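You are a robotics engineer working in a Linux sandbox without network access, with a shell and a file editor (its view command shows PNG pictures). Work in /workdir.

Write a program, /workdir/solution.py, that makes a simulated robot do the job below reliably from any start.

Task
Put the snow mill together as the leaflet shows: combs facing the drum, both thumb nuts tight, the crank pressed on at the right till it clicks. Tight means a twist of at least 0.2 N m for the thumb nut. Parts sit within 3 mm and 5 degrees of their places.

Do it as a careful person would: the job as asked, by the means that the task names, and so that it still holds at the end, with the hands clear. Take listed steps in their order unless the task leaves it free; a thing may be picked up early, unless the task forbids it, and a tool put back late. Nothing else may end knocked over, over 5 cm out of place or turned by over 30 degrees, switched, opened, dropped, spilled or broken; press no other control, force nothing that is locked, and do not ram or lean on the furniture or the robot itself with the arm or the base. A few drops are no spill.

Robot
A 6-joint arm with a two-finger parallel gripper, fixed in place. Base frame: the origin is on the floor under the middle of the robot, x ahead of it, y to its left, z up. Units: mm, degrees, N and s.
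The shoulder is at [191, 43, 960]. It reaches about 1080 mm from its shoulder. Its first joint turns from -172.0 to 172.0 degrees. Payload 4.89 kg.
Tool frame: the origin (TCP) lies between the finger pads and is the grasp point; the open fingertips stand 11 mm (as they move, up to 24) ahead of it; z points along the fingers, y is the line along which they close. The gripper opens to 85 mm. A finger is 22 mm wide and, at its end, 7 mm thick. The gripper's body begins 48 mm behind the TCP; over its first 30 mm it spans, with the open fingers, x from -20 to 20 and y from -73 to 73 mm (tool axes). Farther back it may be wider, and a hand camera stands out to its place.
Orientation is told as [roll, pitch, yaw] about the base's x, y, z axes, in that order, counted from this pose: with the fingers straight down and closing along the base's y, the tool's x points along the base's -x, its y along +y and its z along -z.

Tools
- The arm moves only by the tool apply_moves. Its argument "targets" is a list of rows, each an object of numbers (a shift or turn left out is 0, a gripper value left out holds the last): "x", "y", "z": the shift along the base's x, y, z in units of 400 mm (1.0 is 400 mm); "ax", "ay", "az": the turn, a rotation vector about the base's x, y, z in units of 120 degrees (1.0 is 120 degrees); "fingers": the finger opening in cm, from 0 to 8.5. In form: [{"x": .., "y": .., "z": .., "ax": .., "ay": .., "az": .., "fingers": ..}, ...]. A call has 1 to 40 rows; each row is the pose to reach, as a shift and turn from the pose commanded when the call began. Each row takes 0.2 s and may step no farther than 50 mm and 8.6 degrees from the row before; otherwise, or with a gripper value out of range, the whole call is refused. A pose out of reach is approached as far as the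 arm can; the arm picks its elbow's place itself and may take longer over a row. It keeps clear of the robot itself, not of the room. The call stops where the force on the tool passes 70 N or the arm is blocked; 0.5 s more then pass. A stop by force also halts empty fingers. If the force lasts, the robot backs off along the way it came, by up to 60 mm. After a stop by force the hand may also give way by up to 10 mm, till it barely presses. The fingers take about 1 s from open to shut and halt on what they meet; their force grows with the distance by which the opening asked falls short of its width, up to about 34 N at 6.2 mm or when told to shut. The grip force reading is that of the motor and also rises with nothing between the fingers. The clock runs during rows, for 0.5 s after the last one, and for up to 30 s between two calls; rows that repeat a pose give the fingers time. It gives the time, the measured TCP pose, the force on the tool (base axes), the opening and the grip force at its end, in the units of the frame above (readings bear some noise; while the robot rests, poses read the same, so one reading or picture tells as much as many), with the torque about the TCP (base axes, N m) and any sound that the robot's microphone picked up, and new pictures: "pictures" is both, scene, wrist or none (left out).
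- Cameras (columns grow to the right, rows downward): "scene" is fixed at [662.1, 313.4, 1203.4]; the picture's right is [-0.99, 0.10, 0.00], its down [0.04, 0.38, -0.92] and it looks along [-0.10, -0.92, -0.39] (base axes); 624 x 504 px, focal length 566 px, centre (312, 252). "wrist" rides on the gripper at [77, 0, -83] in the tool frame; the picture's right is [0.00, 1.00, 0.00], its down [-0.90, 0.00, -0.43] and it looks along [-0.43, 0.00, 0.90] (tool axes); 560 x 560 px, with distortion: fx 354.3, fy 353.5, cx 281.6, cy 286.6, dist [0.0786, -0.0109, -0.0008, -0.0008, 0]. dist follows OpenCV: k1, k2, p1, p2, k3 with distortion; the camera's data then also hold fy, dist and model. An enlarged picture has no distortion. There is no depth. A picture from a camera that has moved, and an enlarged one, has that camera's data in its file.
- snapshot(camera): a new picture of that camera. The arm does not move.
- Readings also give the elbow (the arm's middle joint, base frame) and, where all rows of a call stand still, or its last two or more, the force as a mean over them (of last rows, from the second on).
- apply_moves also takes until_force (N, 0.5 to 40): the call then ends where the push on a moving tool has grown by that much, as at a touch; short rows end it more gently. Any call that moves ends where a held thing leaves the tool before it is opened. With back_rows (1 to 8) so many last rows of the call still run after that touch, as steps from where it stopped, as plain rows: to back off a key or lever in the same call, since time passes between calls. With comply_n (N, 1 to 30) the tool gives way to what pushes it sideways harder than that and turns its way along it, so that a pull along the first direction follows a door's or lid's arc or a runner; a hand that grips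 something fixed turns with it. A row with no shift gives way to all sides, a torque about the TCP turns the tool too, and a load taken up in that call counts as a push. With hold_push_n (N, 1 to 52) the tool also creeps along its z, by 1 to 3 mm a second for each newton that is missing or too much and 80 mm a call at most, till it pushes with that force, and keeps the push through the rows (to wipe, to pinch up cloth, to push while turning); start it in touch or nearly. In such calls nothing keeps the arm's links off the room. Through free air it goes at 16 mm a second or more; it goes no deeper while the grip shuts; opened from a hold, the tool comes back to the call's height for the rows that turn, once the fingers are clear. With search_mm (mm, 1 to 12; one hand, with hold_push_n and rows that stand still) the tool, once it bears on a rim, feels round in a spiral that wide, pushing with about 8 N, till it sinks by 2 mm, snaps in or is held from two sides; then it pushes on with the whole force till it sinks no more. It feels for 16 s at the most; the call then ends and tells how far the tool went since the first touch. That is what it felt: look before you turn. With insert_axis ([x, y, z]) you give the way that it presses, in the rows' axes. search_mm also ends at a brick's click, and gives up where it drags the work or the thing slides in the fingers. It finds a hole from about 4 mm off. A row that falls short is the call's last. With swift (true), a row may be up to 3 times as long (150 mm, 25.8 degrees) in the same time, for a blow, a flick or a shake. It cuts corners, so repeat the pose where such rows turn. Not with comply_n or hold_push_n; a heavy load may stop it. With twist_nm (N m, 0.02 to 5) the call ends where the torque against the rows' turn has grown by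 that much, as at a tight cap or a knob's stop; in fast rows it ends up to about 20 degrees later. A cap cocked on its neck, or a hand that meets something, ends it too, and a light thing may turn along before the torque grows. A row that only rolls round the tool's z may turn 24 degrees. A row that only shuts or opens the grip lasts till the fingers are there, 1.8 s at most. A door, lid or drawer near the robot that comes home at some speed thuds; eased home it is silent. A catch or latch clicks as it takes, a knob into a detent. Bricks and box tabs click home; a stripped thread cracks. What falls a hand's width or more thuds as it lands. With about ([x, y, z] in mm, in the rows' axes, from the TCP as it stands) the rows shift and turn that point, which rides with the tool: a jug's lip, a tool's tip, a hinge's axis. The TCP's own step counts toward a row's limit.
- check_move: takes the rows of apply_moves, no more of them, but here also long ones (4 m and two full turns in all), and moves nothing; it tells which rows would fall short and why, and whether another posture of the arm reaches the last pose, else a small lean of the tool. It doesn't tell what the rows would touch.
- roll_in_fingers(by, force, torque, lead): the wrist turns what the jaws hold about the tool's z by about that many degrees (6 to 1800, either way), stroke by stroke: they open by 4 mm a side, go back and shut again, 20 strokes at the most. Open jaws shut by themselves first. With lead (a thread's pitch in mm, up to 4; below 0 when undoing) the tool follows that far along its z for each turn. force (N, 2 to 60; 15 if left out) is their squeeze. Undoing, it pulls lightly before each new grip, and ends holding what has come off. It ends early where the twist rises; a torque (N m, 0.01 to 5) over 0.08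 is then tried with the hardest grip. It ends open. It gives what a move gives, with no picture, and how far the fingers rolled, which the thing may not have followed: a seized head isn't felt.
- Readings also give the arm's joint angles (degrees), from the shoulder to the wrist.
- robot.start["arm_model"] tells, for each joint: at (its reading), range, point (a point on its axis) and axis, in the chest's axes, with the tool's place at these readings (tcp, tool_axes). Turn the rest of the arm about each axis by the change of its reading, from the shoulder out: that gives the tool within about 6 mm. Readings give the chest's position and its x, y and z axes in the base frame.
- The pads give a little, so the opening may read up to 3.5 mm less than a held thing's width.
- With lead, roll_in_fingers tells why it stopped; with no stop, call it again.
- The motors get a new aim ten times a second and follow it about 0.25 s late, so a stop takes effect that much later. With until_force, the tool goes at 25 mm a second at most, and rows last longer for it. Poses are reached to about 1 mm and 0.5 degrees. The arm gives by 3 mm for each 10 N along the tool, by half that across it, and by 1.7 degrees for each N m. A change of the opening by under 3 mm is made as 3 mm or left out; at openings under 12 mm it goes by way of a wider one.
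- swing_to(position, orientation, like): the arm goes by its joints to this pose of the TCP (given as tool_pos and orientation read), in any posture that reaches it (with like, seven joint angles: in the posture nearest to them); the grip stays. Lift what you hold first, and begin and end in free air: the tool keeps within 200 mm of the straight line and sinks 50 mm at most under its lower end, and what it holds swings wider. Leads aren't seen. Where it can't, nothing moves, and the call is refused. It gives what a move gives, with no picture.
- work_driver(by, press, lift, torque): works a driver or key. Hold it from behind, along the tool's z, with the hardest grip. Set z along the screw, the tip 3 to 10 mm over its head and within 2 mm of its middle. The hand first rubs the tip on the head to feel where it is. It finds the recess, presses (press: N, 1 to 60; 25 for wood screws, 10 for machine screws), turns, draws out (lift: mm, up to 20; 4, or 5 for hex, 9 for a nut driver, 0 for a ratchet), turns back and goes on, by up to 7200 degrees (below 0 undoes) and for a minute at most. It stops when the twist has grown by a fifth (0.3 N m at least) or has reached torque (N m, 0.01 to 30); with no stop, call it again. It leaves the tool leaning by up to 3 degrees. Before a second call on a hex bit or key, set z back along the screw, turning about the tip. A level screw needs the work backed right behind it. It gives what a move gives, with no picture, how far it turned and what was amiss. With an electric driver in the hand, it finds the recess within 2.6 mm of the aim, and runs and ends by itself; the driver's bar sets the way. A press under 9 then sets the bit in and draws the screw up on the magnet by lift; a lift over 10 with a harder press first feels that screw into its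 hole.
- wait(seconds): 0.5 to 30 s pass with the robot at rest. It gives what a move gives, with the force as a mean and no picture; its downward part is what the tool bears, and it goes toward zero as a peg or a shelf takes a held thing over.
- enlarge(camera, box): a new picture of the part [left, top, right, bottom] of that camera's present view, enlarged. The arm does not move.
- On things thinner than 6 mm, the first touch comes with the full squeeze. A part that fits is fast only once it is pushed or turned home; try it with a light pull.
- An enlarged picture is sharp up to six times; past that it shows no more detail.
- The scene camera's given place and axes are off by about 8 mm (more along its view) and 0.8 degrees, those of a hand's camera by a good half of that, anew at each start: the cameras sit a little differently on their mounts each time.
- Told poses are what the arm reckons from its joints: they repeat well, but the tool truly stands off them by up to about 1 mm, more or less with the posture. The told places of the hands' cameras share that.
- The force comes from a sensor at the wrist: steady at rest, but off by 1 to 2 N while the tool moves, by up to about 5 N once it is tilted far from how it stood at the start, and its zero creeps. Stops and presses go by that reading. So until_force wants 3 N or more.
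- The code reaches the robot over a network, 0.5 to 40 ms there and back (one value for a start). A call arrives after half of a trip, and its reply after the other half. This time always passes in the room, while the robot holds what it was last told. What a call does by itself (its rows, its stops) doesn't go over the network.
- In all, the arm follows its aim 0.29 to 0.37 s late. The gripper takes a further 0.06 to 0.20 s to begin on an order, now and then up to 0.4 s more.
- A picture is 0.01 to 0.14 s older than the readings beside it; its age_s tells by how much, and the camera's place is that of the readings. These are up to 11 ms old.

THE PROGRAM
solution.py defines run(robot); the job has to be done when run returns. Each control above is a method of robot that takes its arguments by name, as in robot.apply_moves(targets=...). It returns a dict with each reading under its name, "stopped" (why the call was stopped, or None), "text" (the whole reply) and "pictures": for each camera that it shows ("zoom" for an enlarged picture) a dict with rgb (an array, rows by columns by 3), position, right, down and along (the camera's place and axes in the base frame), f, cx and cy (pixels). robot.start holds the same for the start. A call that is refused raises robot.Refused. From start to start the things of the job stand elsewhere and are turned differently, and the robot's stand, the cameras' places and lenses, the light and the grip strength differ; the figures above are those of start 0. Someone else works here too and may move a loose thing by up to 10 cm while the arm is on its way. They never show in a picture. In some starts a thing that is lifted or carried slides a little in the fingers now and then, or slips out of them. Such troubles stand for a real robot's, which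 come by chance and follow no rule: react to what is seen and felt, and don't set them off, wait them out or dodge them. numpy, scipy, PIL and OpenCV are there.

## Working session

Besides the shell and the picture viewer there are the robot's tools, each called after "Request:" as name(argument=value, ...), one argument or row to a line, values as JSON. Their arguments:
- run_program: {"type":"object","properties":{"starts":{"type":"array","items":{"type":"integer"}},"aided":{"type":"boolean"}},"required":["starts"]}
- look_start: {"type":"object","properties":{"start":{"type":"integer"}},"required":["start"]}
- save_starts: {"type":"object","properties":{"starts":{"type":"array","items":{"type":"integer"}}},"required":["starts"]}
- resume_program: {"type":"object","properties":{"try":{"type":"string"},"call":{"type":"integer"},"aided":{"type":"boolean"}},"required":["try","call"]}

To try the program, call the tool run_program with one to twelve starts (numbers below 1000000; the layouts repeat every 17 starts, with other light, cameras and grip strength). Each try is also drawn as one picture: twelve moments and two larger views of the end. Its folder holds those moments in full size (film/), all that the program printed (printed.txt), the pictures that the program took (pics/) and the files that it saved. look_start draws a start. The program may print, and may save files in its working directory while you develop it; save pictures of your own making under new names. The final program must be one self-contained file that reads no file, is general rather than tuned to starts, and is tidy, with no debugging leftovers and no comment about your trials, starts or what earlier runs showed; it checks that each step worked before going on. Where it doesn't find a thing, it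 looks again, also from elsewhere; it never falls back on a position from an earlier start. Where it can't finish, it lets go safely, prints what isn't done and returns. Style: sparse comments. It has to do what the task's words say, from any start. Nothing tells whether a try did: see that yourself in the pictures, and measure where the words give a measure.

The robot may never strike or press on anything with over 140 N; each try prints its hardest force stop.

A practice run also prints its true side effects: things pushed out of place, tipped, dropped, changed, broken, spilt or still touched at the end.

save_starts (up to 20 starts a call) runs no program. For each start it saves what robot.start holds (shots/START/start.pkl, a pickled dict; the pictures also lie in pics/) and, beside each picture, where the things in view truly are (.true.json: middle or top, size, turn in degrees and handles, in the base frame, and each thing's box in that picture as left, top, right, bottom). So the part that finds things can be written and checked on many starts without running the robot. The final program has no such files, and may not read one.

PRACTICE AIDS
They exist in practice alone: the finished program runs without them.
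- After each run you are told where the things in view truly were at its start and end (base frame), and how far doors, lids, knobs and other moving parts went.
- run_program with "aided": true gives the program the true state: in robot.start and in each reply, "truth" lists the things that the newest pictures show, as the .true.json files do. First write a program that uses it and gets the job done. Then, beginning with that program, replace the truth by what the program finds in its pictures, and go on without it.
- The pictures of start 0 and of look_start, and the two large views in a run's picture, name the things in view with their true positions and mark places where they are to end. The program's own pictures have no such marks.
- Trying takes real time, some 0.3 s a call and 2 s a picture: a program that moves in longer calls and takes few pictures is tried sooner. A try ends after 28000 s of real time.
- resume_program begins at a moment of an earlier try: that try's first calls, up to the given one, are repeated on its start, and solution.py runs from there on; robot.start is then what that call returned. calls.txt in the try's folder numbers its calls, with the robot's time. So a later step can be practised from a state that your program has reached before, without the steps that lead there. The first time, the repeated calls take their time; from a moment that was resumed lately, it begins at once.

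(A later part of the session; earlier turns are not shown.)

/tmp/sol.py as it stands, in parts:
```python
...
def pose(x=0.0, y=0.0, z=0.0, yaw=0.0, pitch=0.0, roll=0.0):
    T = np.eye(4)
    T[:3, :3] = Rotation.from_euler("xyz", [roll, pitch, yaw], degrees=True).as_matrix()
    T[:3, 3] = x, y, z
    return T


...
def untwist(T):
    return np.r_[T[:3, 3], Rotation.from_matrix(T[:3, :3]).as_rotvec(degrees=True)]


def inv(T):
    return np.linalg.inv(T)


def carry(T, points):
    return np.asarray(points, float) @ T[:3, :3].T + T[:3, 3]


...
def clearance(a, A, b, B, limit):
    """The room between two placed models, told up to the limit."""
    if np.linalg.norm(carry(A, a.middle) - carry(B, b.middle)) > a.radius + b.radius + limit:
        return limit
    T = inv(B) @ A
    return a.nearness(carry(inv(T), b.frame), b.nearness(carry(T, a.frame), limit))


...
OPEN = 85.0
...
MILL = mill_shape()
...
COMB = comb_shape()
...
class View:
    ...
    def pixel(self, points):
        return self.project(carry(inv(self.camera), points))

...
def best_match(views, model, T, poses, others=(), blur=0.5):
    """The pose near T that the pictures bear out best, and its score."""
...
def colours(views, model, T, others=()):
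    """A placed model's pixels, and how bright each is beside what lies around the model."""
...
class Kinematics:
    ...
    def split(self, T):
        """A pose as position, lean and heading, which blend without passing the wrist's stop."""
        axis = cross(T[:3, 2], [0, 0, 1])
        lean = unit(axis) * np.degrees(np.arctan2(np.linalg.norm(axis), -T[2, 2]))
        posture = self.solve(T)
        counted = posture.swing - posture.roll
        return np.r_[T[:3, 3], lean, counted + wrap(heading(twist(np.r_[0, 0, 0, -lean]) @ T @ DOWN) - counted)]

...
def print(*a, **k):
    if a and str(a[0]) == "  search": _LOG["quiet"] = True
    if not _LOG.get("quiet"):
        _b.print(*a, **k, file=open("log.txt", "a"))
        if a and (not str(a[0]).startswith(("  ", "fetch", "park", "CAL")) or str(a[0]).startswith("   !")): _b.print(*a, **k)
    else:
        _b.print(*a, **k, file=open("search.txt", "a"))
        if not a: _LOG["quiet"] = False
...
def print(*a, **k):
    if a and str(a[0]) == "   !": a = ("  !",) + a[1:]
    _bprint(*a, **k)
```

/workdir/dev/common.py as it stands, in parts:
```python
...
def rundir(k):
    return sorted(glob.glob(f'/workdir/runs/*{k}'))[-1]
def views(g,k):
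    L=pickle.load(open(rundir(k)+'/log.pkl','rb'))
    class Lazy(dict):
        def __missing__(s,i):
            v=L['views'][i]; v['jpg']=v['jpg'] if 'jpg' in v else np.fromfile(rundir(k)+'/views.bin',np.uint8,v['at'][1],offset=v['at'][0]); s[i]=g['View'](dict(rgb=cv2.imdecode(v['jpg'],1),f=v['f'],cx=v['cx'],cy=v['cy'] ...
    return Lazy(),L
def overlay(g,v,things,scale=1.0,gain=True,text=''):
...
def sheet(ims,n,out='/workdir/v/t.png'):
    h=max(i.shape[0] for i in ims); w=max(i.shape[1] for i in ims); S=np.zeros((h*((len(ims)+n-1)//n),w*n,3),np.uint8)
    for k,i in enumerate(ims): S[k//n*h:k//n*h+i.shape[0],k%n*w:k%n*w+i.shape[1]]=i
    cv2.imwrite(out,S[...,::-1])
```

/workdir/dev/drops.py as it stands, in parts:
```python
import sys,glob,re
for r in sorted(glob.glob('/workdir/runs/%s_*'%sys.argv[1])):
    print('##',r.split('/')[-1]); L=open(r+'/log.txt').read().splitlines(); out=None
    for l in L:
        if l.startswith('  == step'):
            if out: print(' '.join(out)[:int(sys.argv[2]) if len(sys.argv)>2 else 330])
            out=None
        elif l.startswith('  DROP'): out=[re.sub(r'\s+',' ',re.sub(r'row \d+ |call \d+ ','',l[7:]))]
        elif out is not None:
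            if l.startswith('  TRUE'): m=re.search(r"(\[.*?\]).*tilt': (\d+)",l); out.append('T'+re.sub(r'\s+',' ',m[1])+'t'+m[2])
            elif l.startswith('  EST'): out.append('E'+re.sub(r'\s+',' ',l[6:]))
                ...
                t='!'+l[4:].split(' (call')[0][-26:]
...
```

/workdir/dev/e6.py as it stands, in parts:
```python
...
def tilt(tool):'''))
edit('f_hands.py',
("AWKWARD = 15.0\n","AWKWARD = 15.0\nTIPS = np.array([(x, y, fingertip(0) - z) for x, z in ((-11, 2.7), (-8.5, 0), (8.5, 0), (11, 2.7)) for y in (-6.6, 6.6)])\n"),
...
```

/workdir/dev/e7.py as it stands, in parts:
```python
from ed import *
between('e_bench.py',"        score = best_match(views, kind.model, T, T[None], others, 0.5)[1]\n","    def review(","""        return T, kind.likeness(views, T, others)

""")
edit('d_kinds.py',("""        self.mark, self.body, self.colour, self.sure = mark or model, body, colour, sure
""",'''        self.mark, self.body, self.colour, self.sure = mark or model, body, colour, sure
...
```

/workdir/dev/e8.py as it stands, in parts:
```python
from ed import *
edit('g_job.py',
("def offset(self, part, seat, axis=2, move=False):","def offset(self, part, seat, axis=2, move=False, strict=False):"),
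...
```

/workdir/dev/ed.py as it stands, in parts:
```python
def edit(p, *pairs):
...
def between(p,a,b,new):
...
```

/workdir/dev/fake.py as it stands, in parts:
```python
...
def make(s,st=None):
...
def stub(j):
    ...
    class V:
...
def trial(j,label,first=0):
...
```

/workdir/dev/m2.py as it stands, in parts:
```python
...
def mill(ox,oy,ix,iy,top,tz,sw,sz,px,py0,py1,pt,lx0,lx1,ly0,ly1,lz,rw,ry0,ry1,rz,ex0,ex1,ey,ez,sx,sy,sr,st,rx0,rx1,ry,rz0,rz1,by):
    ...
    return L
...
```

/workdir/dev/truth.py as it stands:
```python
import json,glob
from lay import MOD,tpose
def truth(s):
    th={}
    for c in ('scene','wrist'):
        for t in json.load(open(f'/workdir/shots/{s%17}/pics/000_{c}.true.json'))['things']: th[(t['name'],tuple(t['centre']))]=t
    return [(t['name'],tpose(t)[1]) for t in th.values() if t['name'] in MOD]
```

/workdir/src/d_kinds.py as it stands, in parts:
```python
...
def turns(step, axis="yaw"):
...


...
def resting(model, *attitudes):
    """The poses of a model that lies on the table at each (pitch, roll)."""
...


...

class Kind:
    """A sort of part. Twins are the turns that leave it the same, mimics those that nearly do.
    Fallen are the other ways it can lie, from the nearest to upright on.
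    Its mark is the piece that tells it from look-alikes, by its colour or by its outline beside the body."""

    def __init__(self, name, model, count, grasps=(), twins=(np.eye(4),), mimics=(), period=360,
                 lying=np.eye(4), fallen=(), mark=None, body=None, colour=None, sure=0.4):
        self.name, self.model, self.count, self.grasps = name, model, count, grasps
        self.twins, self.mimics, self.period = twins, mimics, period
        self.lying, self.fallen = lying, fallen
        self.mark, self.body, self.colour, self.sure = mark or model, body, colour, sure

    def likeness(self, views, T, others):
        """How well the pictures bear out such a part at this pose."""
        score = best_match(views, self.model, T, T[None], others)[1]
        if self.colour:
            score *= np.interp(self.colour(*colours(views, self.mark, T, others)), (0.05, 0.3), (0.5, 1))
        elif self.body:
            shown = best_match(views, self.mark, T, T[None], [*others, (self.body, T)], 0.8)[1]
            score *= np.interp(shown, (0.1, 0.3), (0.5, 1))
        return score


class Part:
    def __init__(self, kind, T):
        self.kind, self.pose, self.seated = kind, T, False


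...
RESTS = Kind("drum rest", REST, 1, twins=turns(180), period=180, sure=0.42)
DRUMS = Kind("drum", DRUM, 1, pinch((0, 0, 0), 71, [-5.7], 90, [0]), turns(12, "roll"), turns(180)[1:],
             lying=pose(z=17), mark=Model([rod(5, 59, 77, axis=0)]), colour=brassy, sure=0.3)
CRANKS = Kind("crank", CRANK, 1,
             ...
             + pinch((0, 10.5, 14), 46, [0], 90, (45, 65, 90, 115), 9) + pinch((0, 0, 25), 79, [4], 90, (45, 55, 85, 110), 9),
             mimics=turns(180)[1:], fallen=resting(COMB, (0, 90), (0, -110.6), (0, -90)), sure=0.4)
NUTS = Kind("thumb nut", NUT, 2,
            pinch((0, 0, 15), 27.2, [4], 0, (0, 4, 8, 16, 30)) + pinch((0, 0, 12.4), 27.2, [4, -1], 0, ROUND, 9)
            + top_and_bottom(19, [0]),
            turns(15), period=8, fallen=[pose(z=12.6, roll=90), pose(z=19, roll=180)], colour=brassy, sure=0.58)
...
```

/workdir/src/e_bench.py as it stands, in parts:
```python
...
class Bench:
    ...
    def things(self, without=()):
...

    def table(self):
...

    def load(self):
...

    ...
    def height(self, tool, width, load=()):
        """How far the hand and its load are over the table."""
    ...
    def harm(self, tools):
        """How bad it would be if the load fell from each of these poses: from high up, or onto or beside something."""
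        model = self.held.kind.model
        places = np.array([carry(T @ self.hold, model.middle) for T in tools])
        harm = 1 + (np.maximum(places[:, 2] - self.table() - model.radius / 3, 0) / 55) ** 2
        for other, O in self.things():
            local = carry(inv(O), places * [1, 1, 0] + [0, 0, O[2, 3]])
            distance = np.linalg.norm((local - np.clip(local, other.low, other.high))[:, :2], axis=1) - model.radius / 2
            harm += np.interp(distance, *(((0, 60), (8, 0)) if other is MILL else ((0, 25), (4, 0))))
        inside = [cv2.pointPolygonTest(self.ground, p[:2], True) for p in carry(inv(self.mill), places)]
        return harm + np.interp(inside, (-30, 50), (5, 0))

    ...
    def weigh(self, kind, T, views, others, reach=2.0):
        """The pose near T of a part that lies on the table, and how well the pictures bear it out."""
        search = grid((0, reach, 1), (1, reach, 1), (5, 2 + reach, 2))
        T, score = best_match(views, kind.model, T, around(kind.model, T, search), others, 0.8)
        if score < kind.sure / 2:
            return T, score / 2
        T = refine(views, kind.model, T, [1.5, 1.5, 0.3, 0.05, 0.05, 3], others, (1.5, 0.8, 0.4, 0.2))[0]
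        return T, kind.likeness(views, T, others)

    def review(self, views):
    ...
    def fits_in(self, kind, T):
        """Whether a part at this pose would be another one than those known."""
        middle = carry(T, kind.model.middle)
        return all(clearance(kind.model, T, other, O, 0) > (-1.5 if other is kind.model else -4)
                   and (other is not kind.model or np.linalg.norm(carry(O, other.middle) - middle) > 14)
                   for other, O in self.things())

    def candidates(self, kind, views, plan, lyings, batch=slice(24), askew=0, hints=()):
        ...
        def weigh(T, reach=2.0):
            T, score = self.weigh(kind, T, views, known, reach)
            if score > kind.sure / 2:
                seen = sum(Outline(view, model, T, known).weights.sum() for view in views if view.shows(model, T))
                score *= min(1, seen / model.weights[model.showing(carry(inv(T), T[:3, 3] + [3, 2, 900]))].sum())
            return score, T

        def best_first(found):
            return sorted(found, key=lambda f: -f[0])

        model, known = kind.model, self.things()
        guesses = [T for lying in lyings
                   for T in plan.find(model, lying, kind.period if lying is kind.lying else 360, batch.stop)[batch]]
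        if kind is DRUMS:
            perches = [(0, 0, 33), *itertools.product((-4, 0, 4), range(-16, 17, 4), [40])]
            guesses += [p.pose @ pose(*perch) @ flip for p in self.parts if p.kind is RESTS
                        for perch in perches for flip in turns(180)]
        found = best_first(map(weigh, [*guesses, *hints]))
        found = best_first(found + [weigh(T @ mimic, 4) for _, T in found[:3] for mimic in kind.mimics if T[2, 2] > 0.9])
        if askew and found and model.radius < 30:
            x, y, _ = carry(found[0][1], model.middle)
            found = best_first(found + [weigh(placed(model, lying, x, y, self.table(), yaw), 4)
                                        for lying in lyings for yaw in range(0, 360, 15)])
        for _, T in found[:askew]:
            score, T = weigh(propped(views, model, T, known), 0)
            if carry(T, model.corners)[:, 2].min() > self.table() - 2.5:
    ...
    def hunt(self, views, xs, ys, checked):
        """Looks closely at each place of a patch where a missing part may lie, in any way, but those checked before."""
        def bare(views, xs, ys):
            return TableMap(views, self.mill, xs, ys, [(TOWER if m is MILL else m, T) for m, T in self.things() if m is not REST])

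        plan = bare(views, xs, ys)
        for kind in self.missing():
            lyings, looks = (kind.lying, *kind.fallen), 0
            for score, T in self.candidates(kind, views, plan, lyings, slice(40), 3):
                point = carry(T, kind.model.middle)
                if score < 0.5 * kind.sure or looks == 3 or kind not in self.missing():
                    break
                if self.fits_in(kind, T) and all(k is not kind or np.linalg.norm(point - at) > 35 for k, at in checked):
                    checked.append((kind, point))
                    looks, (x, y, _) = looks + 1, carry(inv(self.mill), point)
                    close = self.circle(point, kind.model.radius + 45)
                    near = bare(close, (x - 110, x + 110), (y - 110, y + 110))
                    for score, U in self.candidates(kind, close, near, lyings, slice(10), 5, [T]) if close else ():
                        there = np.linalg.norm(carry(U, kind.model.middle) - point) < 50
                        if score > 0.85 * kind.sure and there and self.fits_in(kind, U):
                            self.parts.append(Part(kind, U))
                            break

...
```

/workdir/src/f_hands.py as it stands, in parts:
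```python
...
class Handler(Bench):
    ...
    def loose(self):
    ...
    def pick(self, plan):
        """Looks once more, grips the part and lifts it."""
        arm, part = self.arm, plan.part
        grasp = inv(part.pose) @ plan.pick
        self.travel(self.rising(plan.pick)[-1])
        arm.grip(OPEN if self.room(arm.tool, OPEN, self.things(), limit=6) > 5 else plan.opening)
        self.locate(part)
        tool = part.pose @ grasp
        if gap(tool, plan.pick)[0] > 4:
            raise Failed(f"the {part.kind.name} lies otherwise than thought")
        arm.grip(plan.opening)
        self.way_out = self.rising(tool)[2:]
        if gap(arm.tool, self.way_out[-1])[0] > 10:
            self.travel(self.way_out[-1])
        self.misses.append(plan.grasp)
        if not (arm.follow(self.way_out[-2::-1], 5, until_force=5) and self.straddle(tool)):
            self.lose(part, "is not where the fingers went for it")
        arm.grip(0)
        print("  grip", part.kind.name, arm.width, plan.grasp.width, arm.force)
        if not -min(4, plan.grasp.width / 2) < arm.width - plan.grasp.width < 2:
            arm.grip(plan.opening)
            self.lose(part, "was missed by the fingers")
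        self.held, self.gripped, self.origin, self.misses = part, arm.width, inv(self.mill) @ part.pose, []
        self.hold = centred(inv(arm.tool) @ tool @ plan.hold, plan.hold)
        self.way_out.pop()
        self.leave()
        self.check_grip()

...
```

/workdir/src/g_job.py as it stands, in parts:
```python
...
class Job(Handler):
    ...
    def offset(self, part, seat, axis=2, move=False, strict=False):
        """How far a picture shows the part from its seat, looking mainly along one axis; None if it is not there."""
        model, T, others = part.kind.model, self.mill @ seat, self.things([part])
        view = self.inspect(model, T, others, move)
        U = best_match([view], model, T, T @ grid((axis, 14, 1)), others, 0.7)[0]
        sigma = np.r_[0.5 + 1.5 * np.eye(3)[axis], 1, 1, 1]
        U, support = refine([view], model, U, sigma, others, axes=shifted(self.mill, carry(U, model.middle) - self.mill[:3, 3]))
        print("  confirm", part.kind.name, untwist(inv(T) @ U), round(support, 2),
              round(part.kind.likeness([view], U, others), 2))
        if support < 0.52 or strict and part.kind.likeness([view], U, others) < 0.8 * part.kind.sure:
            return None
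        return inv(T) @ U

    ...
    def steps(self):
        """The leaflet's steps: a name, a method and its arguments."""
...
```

```bash
cd /workdir/dev; ./py drops.py 028 260
```

```text
## 028_start1
comb at [135. -99. 72.] height 42 view 18 T[ 109. -140. 10.]t90 T[ 126. -191. 31.]t0 E [ 126. -191. 31.] up [-0. -0. 1.] E [ 109. -140. 10.] up [-0. 1. 0.]
screen at [-131. -181. 51.] height 39 view 33 T[-133. -173. 12.]t0 E [-133. -173. 11.] up [ 0. -0. 1.]
comb at [ 108. -151. 56.] height 18 view 56 T[ 110. -139. 10.]t90 T[ -1. 23. 109.]t1 E [ 110. -140. 10.] up [-0. 1. 0.]
SKIP drum at [ 186. -159. 75.] height 58 view 69 T[ 241. -1133. -721.]t90
SKIP keeper at [-157. 43. 64.] height 54 view 150 T[-199. 126. 11.]t90 T[ 47. -0. 111.]t0 E [-199. 126. 10.] up [-1. -0. -0.] ! keeper is no longer there
hopper at [183. 54. 127.] height 102 view 227 T[194. 58. 26.]t0 E [194. 58. 25.] up [0. 0. 1.]
thumb nut at [-108. -63. 128.] height 119 view 242 T[-112. -61. 10.]t0 T[ 38. 78. 134.]t0 E [-112. -61. 9.] up [-0. -0. 1.]
## 028_start12
thumb nut at [-103. -151. 52.] height 42 view 18 T[ -93. -122. 10.]t0 T[ -91. -148. 10.]t0 E [ -94. -122. 10.] up [-0. 0. 1.] E [ -91. -148. 10.] up [-0. 0. 1.]
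screen at [-257. -68. 53.] height 42 view 31 T[-259. -65. 12.]t0 E [-259. -65. 11.] up [0. 0. 1.]
comb at [ -14. -177. 103.] height 73 view 54 T[ 7. -170. 10.]t90 T[ -1. 23. 109.]t1 E [ 7. -170. 10.] up [ 0. 1. -0.]
SKIP drum at [ 96. -225. 75.] height 58 view 67 T[ 121. -225. 30.]t72
keeper at [-83. -2. 143.] height 133 view 112 T[-89. -6. 11.]t0 T[ 46. 0. 111.]t0 E [-89. -6. 9.] up [-0. 0. 1.]
hopper at [179. 11. 100.] height 74 view 128 T[164. 4. 26.]t0 E [164. 5. 25.] up [ 0. -0. 1.]
thumb nut at [-47. -86. 157.] height 148 view 143 T[-281. -242. 13.]t90 T[ 38. 78. 134.]t0 E [-281. -242. 12.] up [-0. 1. -0.] !ies otherwise than thought
## 028_start13
thumb nut at [-132. -120. 73.] height 64 view 24 T[-135. -3. 10.]t0 T[-126. -134. 13.]t90 E [-136. -2. 10.] up [-0. -0. 1.] E [-122. -130. 13.] up [ 0. 1. -0.]
screen at [-190. -234. 88.] height 77 view 35 T[-197. -227. 11.]t0 E [-197. -226. 11.] up [-0. 0. 1.]
comb at [ -45. -162. 150.] height 120 view 62 T[ -82. -174. 6.]t111 T[ -0. 23. 109.]t0 E [ -83. -174. 5.] up [ 0. -0.9 -0.4]
drum at [ 184. -147. 76.] height 59 view 79 T[ 188. -138. 19.]t90 E [ 188. -138. 18.] up [-0. -0. 1.]
keeper at [ -75. -123. 97.] height 88 view 94 T[ 47. -0. 111.]t0 T[ -66. -133. 11.]t0 E [ -67. -133. 10.] up [-0. 0. 1.]
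hopper at [202. 41. 127.] height 102 view 109 T[203. 41. 26.]t0 E [204. 41. 25.] up [0. 0. 1.]
thumb nut at [-137. -138. 49.] height 36 view 124 T[ 39. 78. 134.]t0 T[ -59. -227. 13.]t90 E [ -59. -227. 13.] up [ 0. 1. -0.]
## 028_start4
thumb nut at [ -73. -200. 82.] height 73 view 18 T[ -91. -149. 10.]t0 T[ -60. -192. 10.]t0 E [ -90. -150. 10.] up [-0. -0. 1.] E [ -60. -193. 9.] up [-0. -0. 1.]
screen at [-164. -133. 61.] height 50 view 29 T[-184. -131. 12.]t0 E [-183. -132. 11.] up [-0. -0. 1.]
SKIP comb at [145. -79. 72.] height 42 view 65 T[ -3. 24. 109.]t1 T[142. -63. 25.]t60 E [-233. 205. 9.] up [ 0. -1. -0.] !bring the comb to the mill
drum at [ 176. -163. 75.] height 58 view 144 T[ 161. -130. 20.]t90 E [ 162. -130. 19.] up [-0. 0.1 1. ]
keeper at [-118. -24. 110.] height 100 view 159 T[-121. -26. 11.]t0 T[ 45. 0. 111.]t0 E [-119. -26. 10.] up [-0. -0. 1.]
hopper at [217. 67. 79.] height 51 view 170 T[211. 64. 27.]t0 E [213. 63. 25.] up [-0. 0. 1.]
thumb nut at [-42. -98. 159.] height 150 view 185 T[ 36. 78. 135.]t0 T[ -43. -180. 10.]t0 E [ -42. -181. 10.] up [-0. -0. 1.]
## 028_start9
thumb nut at [-136. -148. 52.] height 42 view 18 T[-136. -96. 9.]t180 T[152. -51. 9.]t0 E [152. -51. 10.] up [-0. 0. 1.] E [-136. -96. 10.] up [-0. 0. -1.]
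screen at [-206. -159. 60.] height 49 view 29 T[-193. -158. 11.]t0 E [-194. -158. 11.] up [0. 0. 1.] ! was missed by the fingers
comb at [ 12. -115. 158.] height 128 view 65 T[ 9. -122. 30.]t0 T[ -0. 23. 108.]t2 E [ 9. -122. 30.] up [-0. 0. 1.]
SKIP drum at [ 63. -195. 75.] height 59 view 76 T[ 127. -205. 26.]t77
SKIP keeper at [-45. 133. 53.] height 41 view 137 T[ 46. 0. 110.]t0 T[-36. 133. 10.]t180 E [-36. 133. 10.] up [ 0. 0. -1.] ! keeper is no longer there
hopper at [162. 73. 120.] height 95 view 212 T[170. 76. 25.]t0 E [170. 76. 25.] up [-0. 0. 1.]
thumb nut at [-132. -76. 44.] height 28 view 387 T[-137. -185. 9.]t180 T[ 38. 78. 133.]t0 E [-137. -184. 10.] up [ 0. -0. -1.]
```

```bash
cd /workdir/dev && cat > crop.py <<'E'
# crop.py RUN:view:x:y ... crops around a point of the mill frame
from fake import *
ims=[]
for a in sys.argv[2:]:
    run,i,x,y=a.split(':'); V,L=views(g,run); v=V[int(i)]; pt=carry(L['states'][0]['mill'],[float(x),float(y),20])
    s=1.5/(v.f/np.linalg.norm(v.camera[:3,3]-pt)); im=overlay(g,v,[],s); x,y=np.clip(v.pixel(pt)*s-190,0,None).astype(int); im=im[y:y+380,x:x+380].copy(); cv2.putText(im,a[9:],(4,14),0,.45,(255,255,0)); ims.append(im)
sheet(ims,int(sys.argv[1]))
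E
./py crop.py 4 028_start1:69:200:-190 028_start12:67:140:-210 028_start9:76:150:-200 028_start4:65:142:-63 028_start1:70:200:-190 028_start12:68:140:-210 028_start9:77:150:-200 028_start4:66:142:-63; grep -h -A14 "DROP keeper" ../runs/028_start1/log.txt ../runs/028_start9/log.txt | grep -v review| cut -c1-130; grep -h "locate keeper" ../runs/028_start1/log.txt ../runs/028_start9/log.txt | cut -c1-22 | tr '\n' ' '
```

```text
  DROP keeper row 6 at [-157.   43.   64.] height 54 call 866 view 150
  ! dropped (call 866, view 150)
  ! the keeper slipped out of the fingers (call 866, view 150)
  TRUE [-199.  126.   11.] {'size': [19.0, 32.0, 19.0], 'yaw': -5.0, 'tilt': 90}
  TRUE [ 47.  -0. 111.] {'size': [19.0, 32.0, 19.0], 'yaw': 44.0, 'tilt': 0}
  EST  [-199.  126.   10.] up [-1. -0. -0.]
park keeper [-188.   95.   10.  -24.   88.   24.] 9.7
  locate keeper 0.5 [-0.29 -0.03  0.03 -0.04  0.    0.  ]
  grip keeper 31.5 32 [-0.7 -1.1  0.3]
  regard [0.32 0.61 0.55] [ 0.14  0.01 -0.25 -0.16  0.07  0.01] [-0.23 -0.94 -0.39]
park keeper [-180.  100.    0.    0.    0.   60.] 25.3
  locate keeper 0.3 [-0.06  0.16  0.22  0.08  0.    0.  ]
  ! the keeper is no longer there (call 924, view 159)
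--
  DROP keeper row 6 at [-45. 133.  53.] height 41 call 847 view 137
  ! dropped (call 847, view 137)
  ! the keeper slipped out of the fingers (call 847, view 137)
  TRUE [ 46.   0. 110.] {'size': [19.0, 32.0, 19.0], 'yaw': 45.0, 'tilt': 0}
  TRUE [-36. 133.  10.] {'size': [19.0, 32.0, 19.0], 'yaw': 148.0, 'tilt': 180}
  EST  [-36. 133.  10.] up [ 0.  0. -1.]
park keeper [-140.   60.   19.  180.    0.    0.] 9.1
  locate keeper 0.59 [-0.23 -0.1  -0.24 -0.    0.    0.01]
  grip keeper 19.1 19.2 [-0.2  1.   0.5]
  regard [0.32 0.55 0.52] [ 0.04  0.03 -0.43  0.25  0.21  0.1 ] [0.06 0.48 0.27]
park keeper [-185.   12.   10.  -47.   81.   47.] 24.7
  locate keeper 0.61 [-0.25 -0.17 -0.07  0.    0.    0.3 ]
  grip keeper 32.0 32 [-1.8  0.8  1.5]
  regard [0.32 0.73 0.65] [ 0.   -0.04 -0.38  0.04 -0.09 -0.1 ] [-1.21  0.3   0.6 ]
park keeper [-180.   20.    0.    0.    0.   60.] 24.2
  locate keeper 0.56 [   locate keeper 0.57 [   locate keeper 0.5 [-   locate keeper 0.3 [-   locate keeper 0.3 [-   locate keeper 0.31 [   locate keeper 0.32 [   locate keeper 0.32 [   locate keeper 0.31 [   locate keeper 0.32 [   locate keeper 0.51 [   locate keeper 0.32 [   locate keeper 0.52 [   locate keeper 0.3 [-   locate keeper 0.32 [   locate keeper 0.56 [   locate keeper 0.63 [   locate keeper 0.59 [   locate keeper 0.61 [   locate keeper 0.31 [   locate keeper 0.31 [   locate keeper 0.31 [   locate keeper 0.31 [   locate keeper 0.3 [-   locate keeper 0.3 [-   locate keeper 0.3 [-   locate keeper 0.3 [-   locate keeper 0.32 [   locate keeper 0.33 [ 
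```

View /workdir/v/t.png

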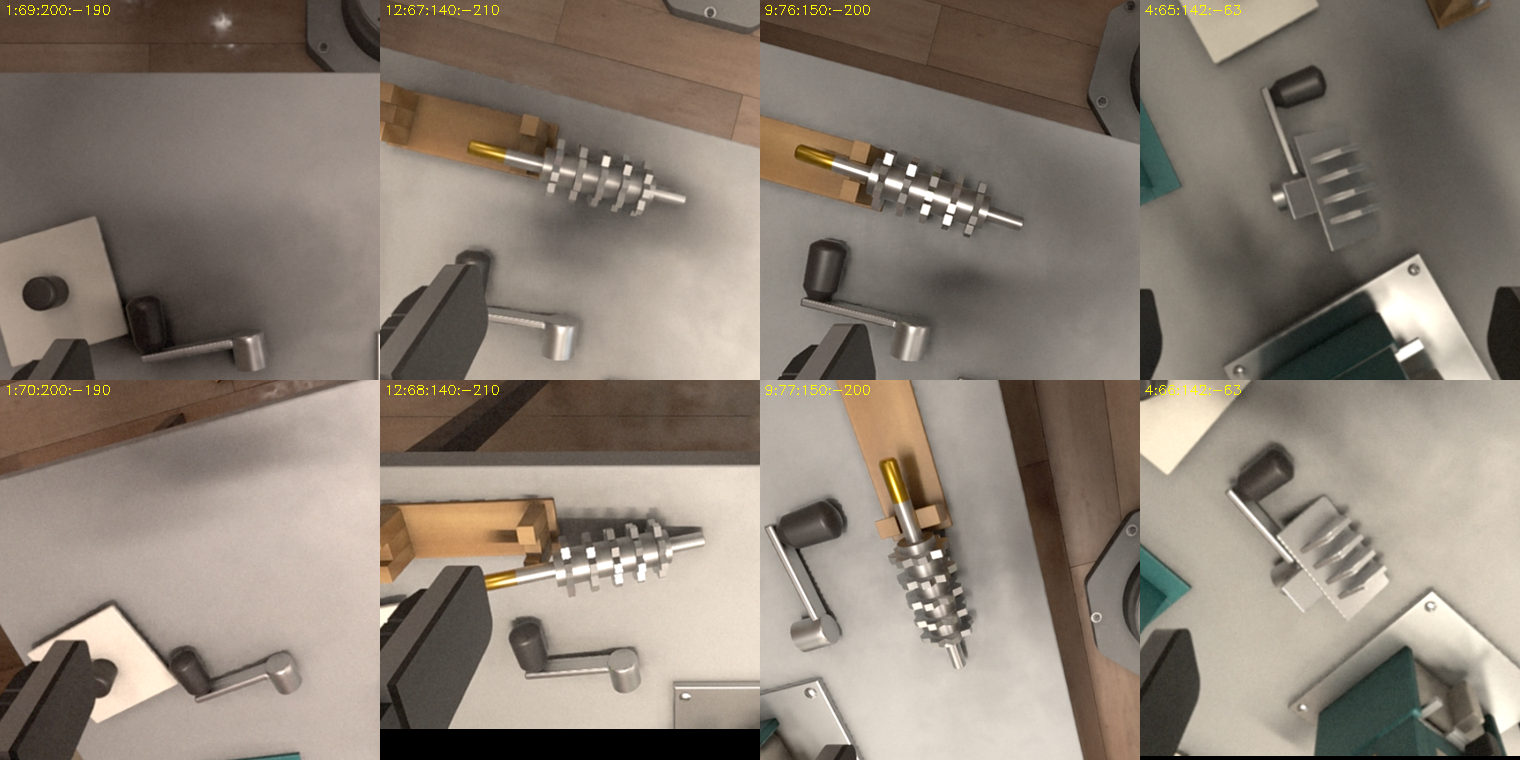

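```bash
cd /workdir/dev && cat > e10.py <<'E'
from ed import *
between('d_kinds.py',"class Kind:","class Part:",'''class Kind:
    """A sort of part. Twins are the turns that leave it the same, mimics those that nearly do.
    Fallen are the other ways it can lie, from the nearest to upright on, leaning those that need a prop.
    Its mark is the piece that tells it from look-alikes, by its colour or by its outline beside the body."""

    def __init__(self, name, model, count, grasps=(), twins=(np.eye(4),), mimics=(), period=360,
                 lying=np.eye(4), fallen=(), leaning=(), mark=None, body=None, colour=None, sure=0.4):
        self.name, self.model, self.count, self.grasps = name, model, count, grasps
        self.twins, self.mimics, self.period = twins, mimics, period
        self.lying, self.fallen, self.leaning = lying, fallen, leaning
        self.mark, self.body, self.colour, self.sure = mark or model, body, colour, sure

    def marked(self, views, T, others):
        """1 if the pictures show the mark of such a part at this pose, down to 0.5 if they do not."""
        if self.colour:
            return np.interp(self.colour(*colours(views, self.mark, T, others)), (0.05, 0.3), (0.5, 1))
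        if self.body:
            return np.interp(best_match(views, self.mark, T, T[None], [*others, (self.body, T)], 0.8)[1], (0.1, 0.3), (0.5, 1))
        return 1.0


''')
edit('d_kinds.py',("lying=pose(z=17), mark","lying=pose(z=17), leaning=[pose(z=40), pose(z=28, pitch=15), pose(z=28, pitch=-15)],\n             mark"),
("fallen=resting(COMB, (0, 90), (0, -110.6), (0, -90)), sure=0.4)","fallen=resting(COMB, (0, 90), (0, -110.6), (0, -90)),\n             leaning=resting(COMB, (0, 62), (0, 112), (0, -62)), sure=0.4)"))
edit('e_bench.py',("        return T, kind.likeness(views, T, others)\n","        return T, best_match(views, kind.model, T, T[None], others)[1]\n"),
("""                score *= min(1, seen /""","""                score *= kind.marked(views, T, known)
                score *= min(1, seen /"""),
("""            perches = [(0, 0, 33), *itertools.product((-4, 0, 4), range(-16, 17, 4), [40])]
            guesses += [p.pose @ pose(*perch) @ flip for p in self.parts if p.kind is RESTS
                        for perch in perches for flip in turns(180)]
""","""            guesses += [p.pose @ pose(z=33) @ flip for p in self.parts if p.kind is RESTS for flip in turns(180)]
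"""),
("lyings, looks = (kind.lying, *kind.fallen), 0","lyings, looks = (kind.lying, *kind.fallen, *kind.leaning), 0"),
("""        model = self.held.kind.model
        places = np.array([carry(T @ self.hold, model.middle) for T in tools])
        harm = 1 + (np.maximum(places[:, 2] - self.table() - model.radius / 3, 0) / 55) ** 2
        for other, O in self.things():
            local = carry(inv(O), places * [1, 1, 0] + [0, 0, O[2, 3]])
            distance = np.linalg.norm((local - np.clip(local, other.low, other.high))[:, :2], axis=1) - model.radius / 2
            harm += np.interp(distance, *(((0, 60), (8, 0)) if other is MILL else ((0, 25), (4, 0))))
        inside = [cv2.pointPolygonTest(self.ground, p[:2], True) for p in carry(inv(self.mill), places)]
""","""        model = self.held.kind.model
        points = np.array([carry(T @ self.hold, model.frame[::1 + len(model.frame) // 60]) for T in tools])
        harm = 1 + ((points[..., 2].min(1) - self.table()) / 55) ** 2
        for other, O in self.things():
            local = carry(inv(O), points * [1, 1, 0] + [0, 0, O[2, 3]])
            distance = np.linalg.norm(local - np.clip(local, other.low, other.high), axis=2).min(1)
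            harm += np.interp(distance, *(((0, 60), (8, 0)) if other is MILL else ((0, 25), (5, 0))))
        inside = [cv2.pointPolygonTest(self.ground, p[:2], True) for p in carry(inv(self.mill), points.mean(1))]
"""),
("        return all(clearance(kind.model, T, other, O, 0) >","        if self.leaflet is not None and carry(inv(self.leaflet), middle)[1] > -8 and abs(carry(inv(self.leaflet), middle)[0]) < 230:\n            return False\n        return all(clearance(kind.model, T, other, O, 0) >"),
)
edit('f_hands.py',("""        self.way_out.pop()
""","""        self.way_out = self.way_out[:1 if self.height(tool, OPEN, self.load()) > 12 and part.kind is DRUMS else 3]
"""))
edit('g_job.py',("""        print("  confirm", part.kind.name, untwist(inv(T) @ U), round(support, 2),
              round(part.kind.likeness([view], U, others), 2))
        if support < 0.52 or strict and part.kind.likeness([view], U, others) < 0.8 * part.kind.sure:
            return None
        return inv(T) @ U""","""        likeness = best_match([view], model, U, U[None], others)[1] * part.kind.marked([view], U, others)
        print("  confirm", part.kind.name, untwist(inv(T) @ U), round(support, 2), round(likeness, 2))
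        return None if support < 0.52 or strict and likeness < 0.8 * part.kind.sure else inv(T) @ U"""))
E
./py e10.py; (./py hunt.py drum 028_start12 028_start9 028_start13 028_start4 026_start27 026_start20 026_start24 & ./py hunt.py comb 028_start4 028_start13 028_start1 026_start15;  wait)
cat > t19.py <<'E'
from fake import *
L=pickle.load(open(rundir('028_start9')+'/log.pkl','rb')); j=stub(make(9,L['states'][11])); p=[p for p in j.loose() if p.kind is NUTS][0]
print([(q.kind.name,carry(inv(j.mill),q.pose[:3,3]).round()) for q in j.loose()])
p.pose=j.mill@pose(-129,-87,19,roll=180); steps=list(j.steps()); j.steps=lambda:steps[:12]; trial(j,'nut',11)
E
./py t19.py | cut -c1-400; grep -A150 "DROP thumb" ../runs/028_start9/log.txt | tail -n +150 | grep -v review | head -50 | cut -c1-120
```

```text
12 67 drum T [ 121. -225.   30.] 72 | err [-1.  0.  0.] up [ 0.32 -0.37  0.87] 11 s 0.38 0.34 0.32 0.32
9 76 drum T [ 127. -205.   26.] 77 | NONE 6 s 0.29 0.27
4 65 comb T [142. -63.  25.] 60 | NONE 19 s 0.5  0.47 0.55 0.54 0.5  0.48 0.37 0.3 
13 79 drum T [ 188. -138.   19.] 90 | err [ 0.  0. -1.] up [-0. -0.  1.] 12 s 0.48 0.43 0.48 0.48
13 62 comb T [ -82. -174.    6.] 111 | err [-1.  0. -1.] up [ 0.   -0.94 -0.35] 14 s 0.6  0.6  0.59 0.59
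4 144 drum T [ 161. -130.   20.] 90 | err [ 1. -1. -1.] up [-0.01  0.07  1.  ] 10 s 0.48 0.45 0.49 0.45
27 80 drum T [ 232. -219.   41.] 90 | err [ 0.  0. -1.] up [-0. -0.  1.] 9 s 0.47 0.43 0.49 0.49
1 18 comb T [ 109. -140.   10.] 90 | err [0. 0. 0.] up [-0.  1.  0.] 17 s 0.69 0.68 0.71 0.7 
20 146 drum T [ 220. -221.   41.] 90 | err [-1.  2. -1.] up [0. 0. 1.] 9 s 0.5  0.5  0.45 0.45
1 56 comb T [ 110. -139.   10.] 90 | err [ 0. -1.  0.] up [-0.  1.  0.] 15 s 0.69 0.62 0.64 0.64
24 87 drum T [ 224. -185.   41.] 90 | NONE 9 s 0.5  0.44 0.4  0.39
15 69 comb T [-82. -90.  10.] 103 | err [ 0.  0. -2.] up [-0.06 -0.97 -0.23] 12 s 0.6  0.51 0.57 0.49
[('lid', array([281., -87.,   1.])), ('crank', array([ 110., -102.,   11.])), ('thumb nut', array([-136.,  -97.,   19.]))]
nut 48 s; drag thumb nut ; drag thumb nut ; drag thumb nut ; drag thumb nut ; drag thumb nut ; FAIL front thumb nut Failed('no way to bring the thumb nut to the mill') ['screw_on', 'fetch', 'arrange']
--
  DROP thumb nut row 8 at [-132.  -76.   44.] height 28 call 2286 view 387
  ! dropped (call 2286, view 387)
  ! the thumb nut slipped out of the fingers (call 2286, view 387)
  TRUE [-137. -185.    9.] {'size': [27.0, 27.0, 19.0], 'yaw': 35.0, 'tilt': 180}
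  TRUE [ 38.  78. 133.] {'size': [27.0, 27.0, 19.0], 'yaw': -121.0, 'tilt': 0}
  EST  [-137. -184.   10.] up [ 0. -0. -1.]
drag thumb nut [-137.19 -184.5    19.11] [40.  0.  0.] 0
drag thumb nut [-137.13 -184.35   19.15] [40.  0.  0.] 0
park thumb nut [-148. -175.   13.   81.   47.   47.] 25.7
  locate thumb nut 0.75 [ 0.09 -0.42  0.1   0.   -0.   -4.15]
  grip thumb nut 26.0 27.2 [-0.4  0.8  3.8]
  regard [0.49 0.65 0.58] [-0.29 -0.16  0.1  -0.14  0.18  0.18] [-1.05  0.7   0.06]
park thumb nut [-140. -180.    0.    0.    0.    0.] 24.2
  locate thumb nut 0.59 [ 2.1  -0.05  0.41  0.   -0.64  0.  ]
  grip thumb nut 24.8 27.2 [ 0.5  1.4 -0.4]
  regard [0.49 0.6  0.56] [-0.13  0.01  0.35  0.02 -0.   -0.02] [-1.38  0.1   0.2 ]
fetch thumb nut 0.0 0 43.2
  locate thumb nut 0.8 [ 0.32 -0.44 -0.09  0.   -0.   -5.59]
  grip thumb nut 26.9 27.2 [0.1 0.5 0.4]
  regard [0.49 0.74 0.67] [-0.3   0.04 -0.25  0.29  0.22  0.02] [ 0.    1.1  -0.16]
  mill [ 0.08  0.32 -0.07  0.02  0.04  0.01] 0.83
  lower [0. 0.] [ 0.11  0.1   7.25 -0.32 -0.13  0.29]
  span 150 -160 7.18555872255763
  stroke -160 160 [-0.3  0.5  0.5] [-0.12, 0.03, 0.03] 26.9
  stroke -160 470 [0.1 0.7 0.3] [-0.11, 0.03, 0.02] 26.9
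  stroke -160 781 [1.  3.9 3.8] [-0.09, 0.04, 0.02] 26.5
  stroke -160 1091 [0.1 1.  3.2] [-0.07, 0.01, 0.03] 24.8
  stroke -160 1401 [-0.4  0.7  2.9] [-0.06, 0.05, 0.02] 24.8
  stroke -160 1711 [-0.4  0.3  0. ] [-0.08, -0.02, 0.02] 24.8
  stroke -160 2020 [ 2.5 -2.   2.6] [-0.07, 0.02, 0.03] 24.8
   ~ 4556.2 2539 {'stopped': 'stopped in row 22: the torque grew by the amount asked; the commanded pose is now the meas
  stroke 16 2155 [-0.5  0.6  0.6] [-0.13, -0.03, -0.1] 25.3
   ~ 4573.4 2547 {'stopped': 'stopped in row 15: the torque grew by the amount asked; the commanded pose is now the meas
  stroke 129 2175 [-0.3  0.8  0.1] [-0.08, 0.02, -0.02] 25.3
  confirm thumb nut [ 0.    0.46  0.31 -0.18  0.02 -0.02] 0.95 0.84
  == step 12 call 2552 view 413
fetch crank 3.1 3 85.0
  locate crank 0.58 [-1.11  0.19 -0.02 -0.04  0.02 -0.96]
  grip crank 82.8 82.8 [0.  0.8 0.1]
  regard [0.37 0.64 0.57] [-0.73  0.22  0.36  0.03  1.37  0.43] [-0.24  0.51 -0.68]
  mill [-0.32 -0.23  0.04 -0.01  0.    0.02] 0.8
  crank [0. 0.] [66.67 -0.34 99.71 10.41 -0.12 -0.19]
  press 8 [ 55.92   0.53 100.12   9.7    0.21   0.2 ] 
  press 14 [ 56.08  -0.74 100.35  10.01  -0.34  -0.37] 
  press 24 [55.96  0.39 99.52 10.2   0.41  0.07] 
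  ! the crank does not click (call 2581, view 416)
  regard [0.37 0.64 0.64] [ 0.75 -0.19 -0.6   0.27 -5.27 -0.13] [-0.07  0.76 -0.58]
  mill [-0.35  0.04 -0.19  0.02  0.01  0.01] 0.74
  crank [0. 0.] [ 66.11   0.46 100.36   7.74  -0.13   0.01]
```

```bash
cd /workdir; cat build.sh; wc -l src/*.py dev/hooks.py; ls runs | tail -20
```

```text
#!/bin/bash
cd /workdir
cat src/[a-z]_*.py > /tmp/sol.py
if [ "$1" != final ]; then cat dev/hooks.py $1 >> /tmp/sol.py; fi
python -m py_compile /tmp/sol.py && cp /tmp/sol.py solution.py && wc -l solution.py
   179 src/a_geom.py
   115 src/b_models.py
   323 src/c_vision.py
   186 src/d_arm.py
    99 src/d_kinds.py
   384 src/e_bench.py
   376 src/f_hands.py
   305 src/g_job.py
    75 dev/hooks.py
  2042 total
026_start17
026_start20
026_start22
026_start24
026_start25
026_start27
027_start29
027_start32
027_start34
027_start37
027_start39
027_start41
027_start42
027_start44
027_start45
028_start1
028_start12
028_start13
028_start4
028_start9
```

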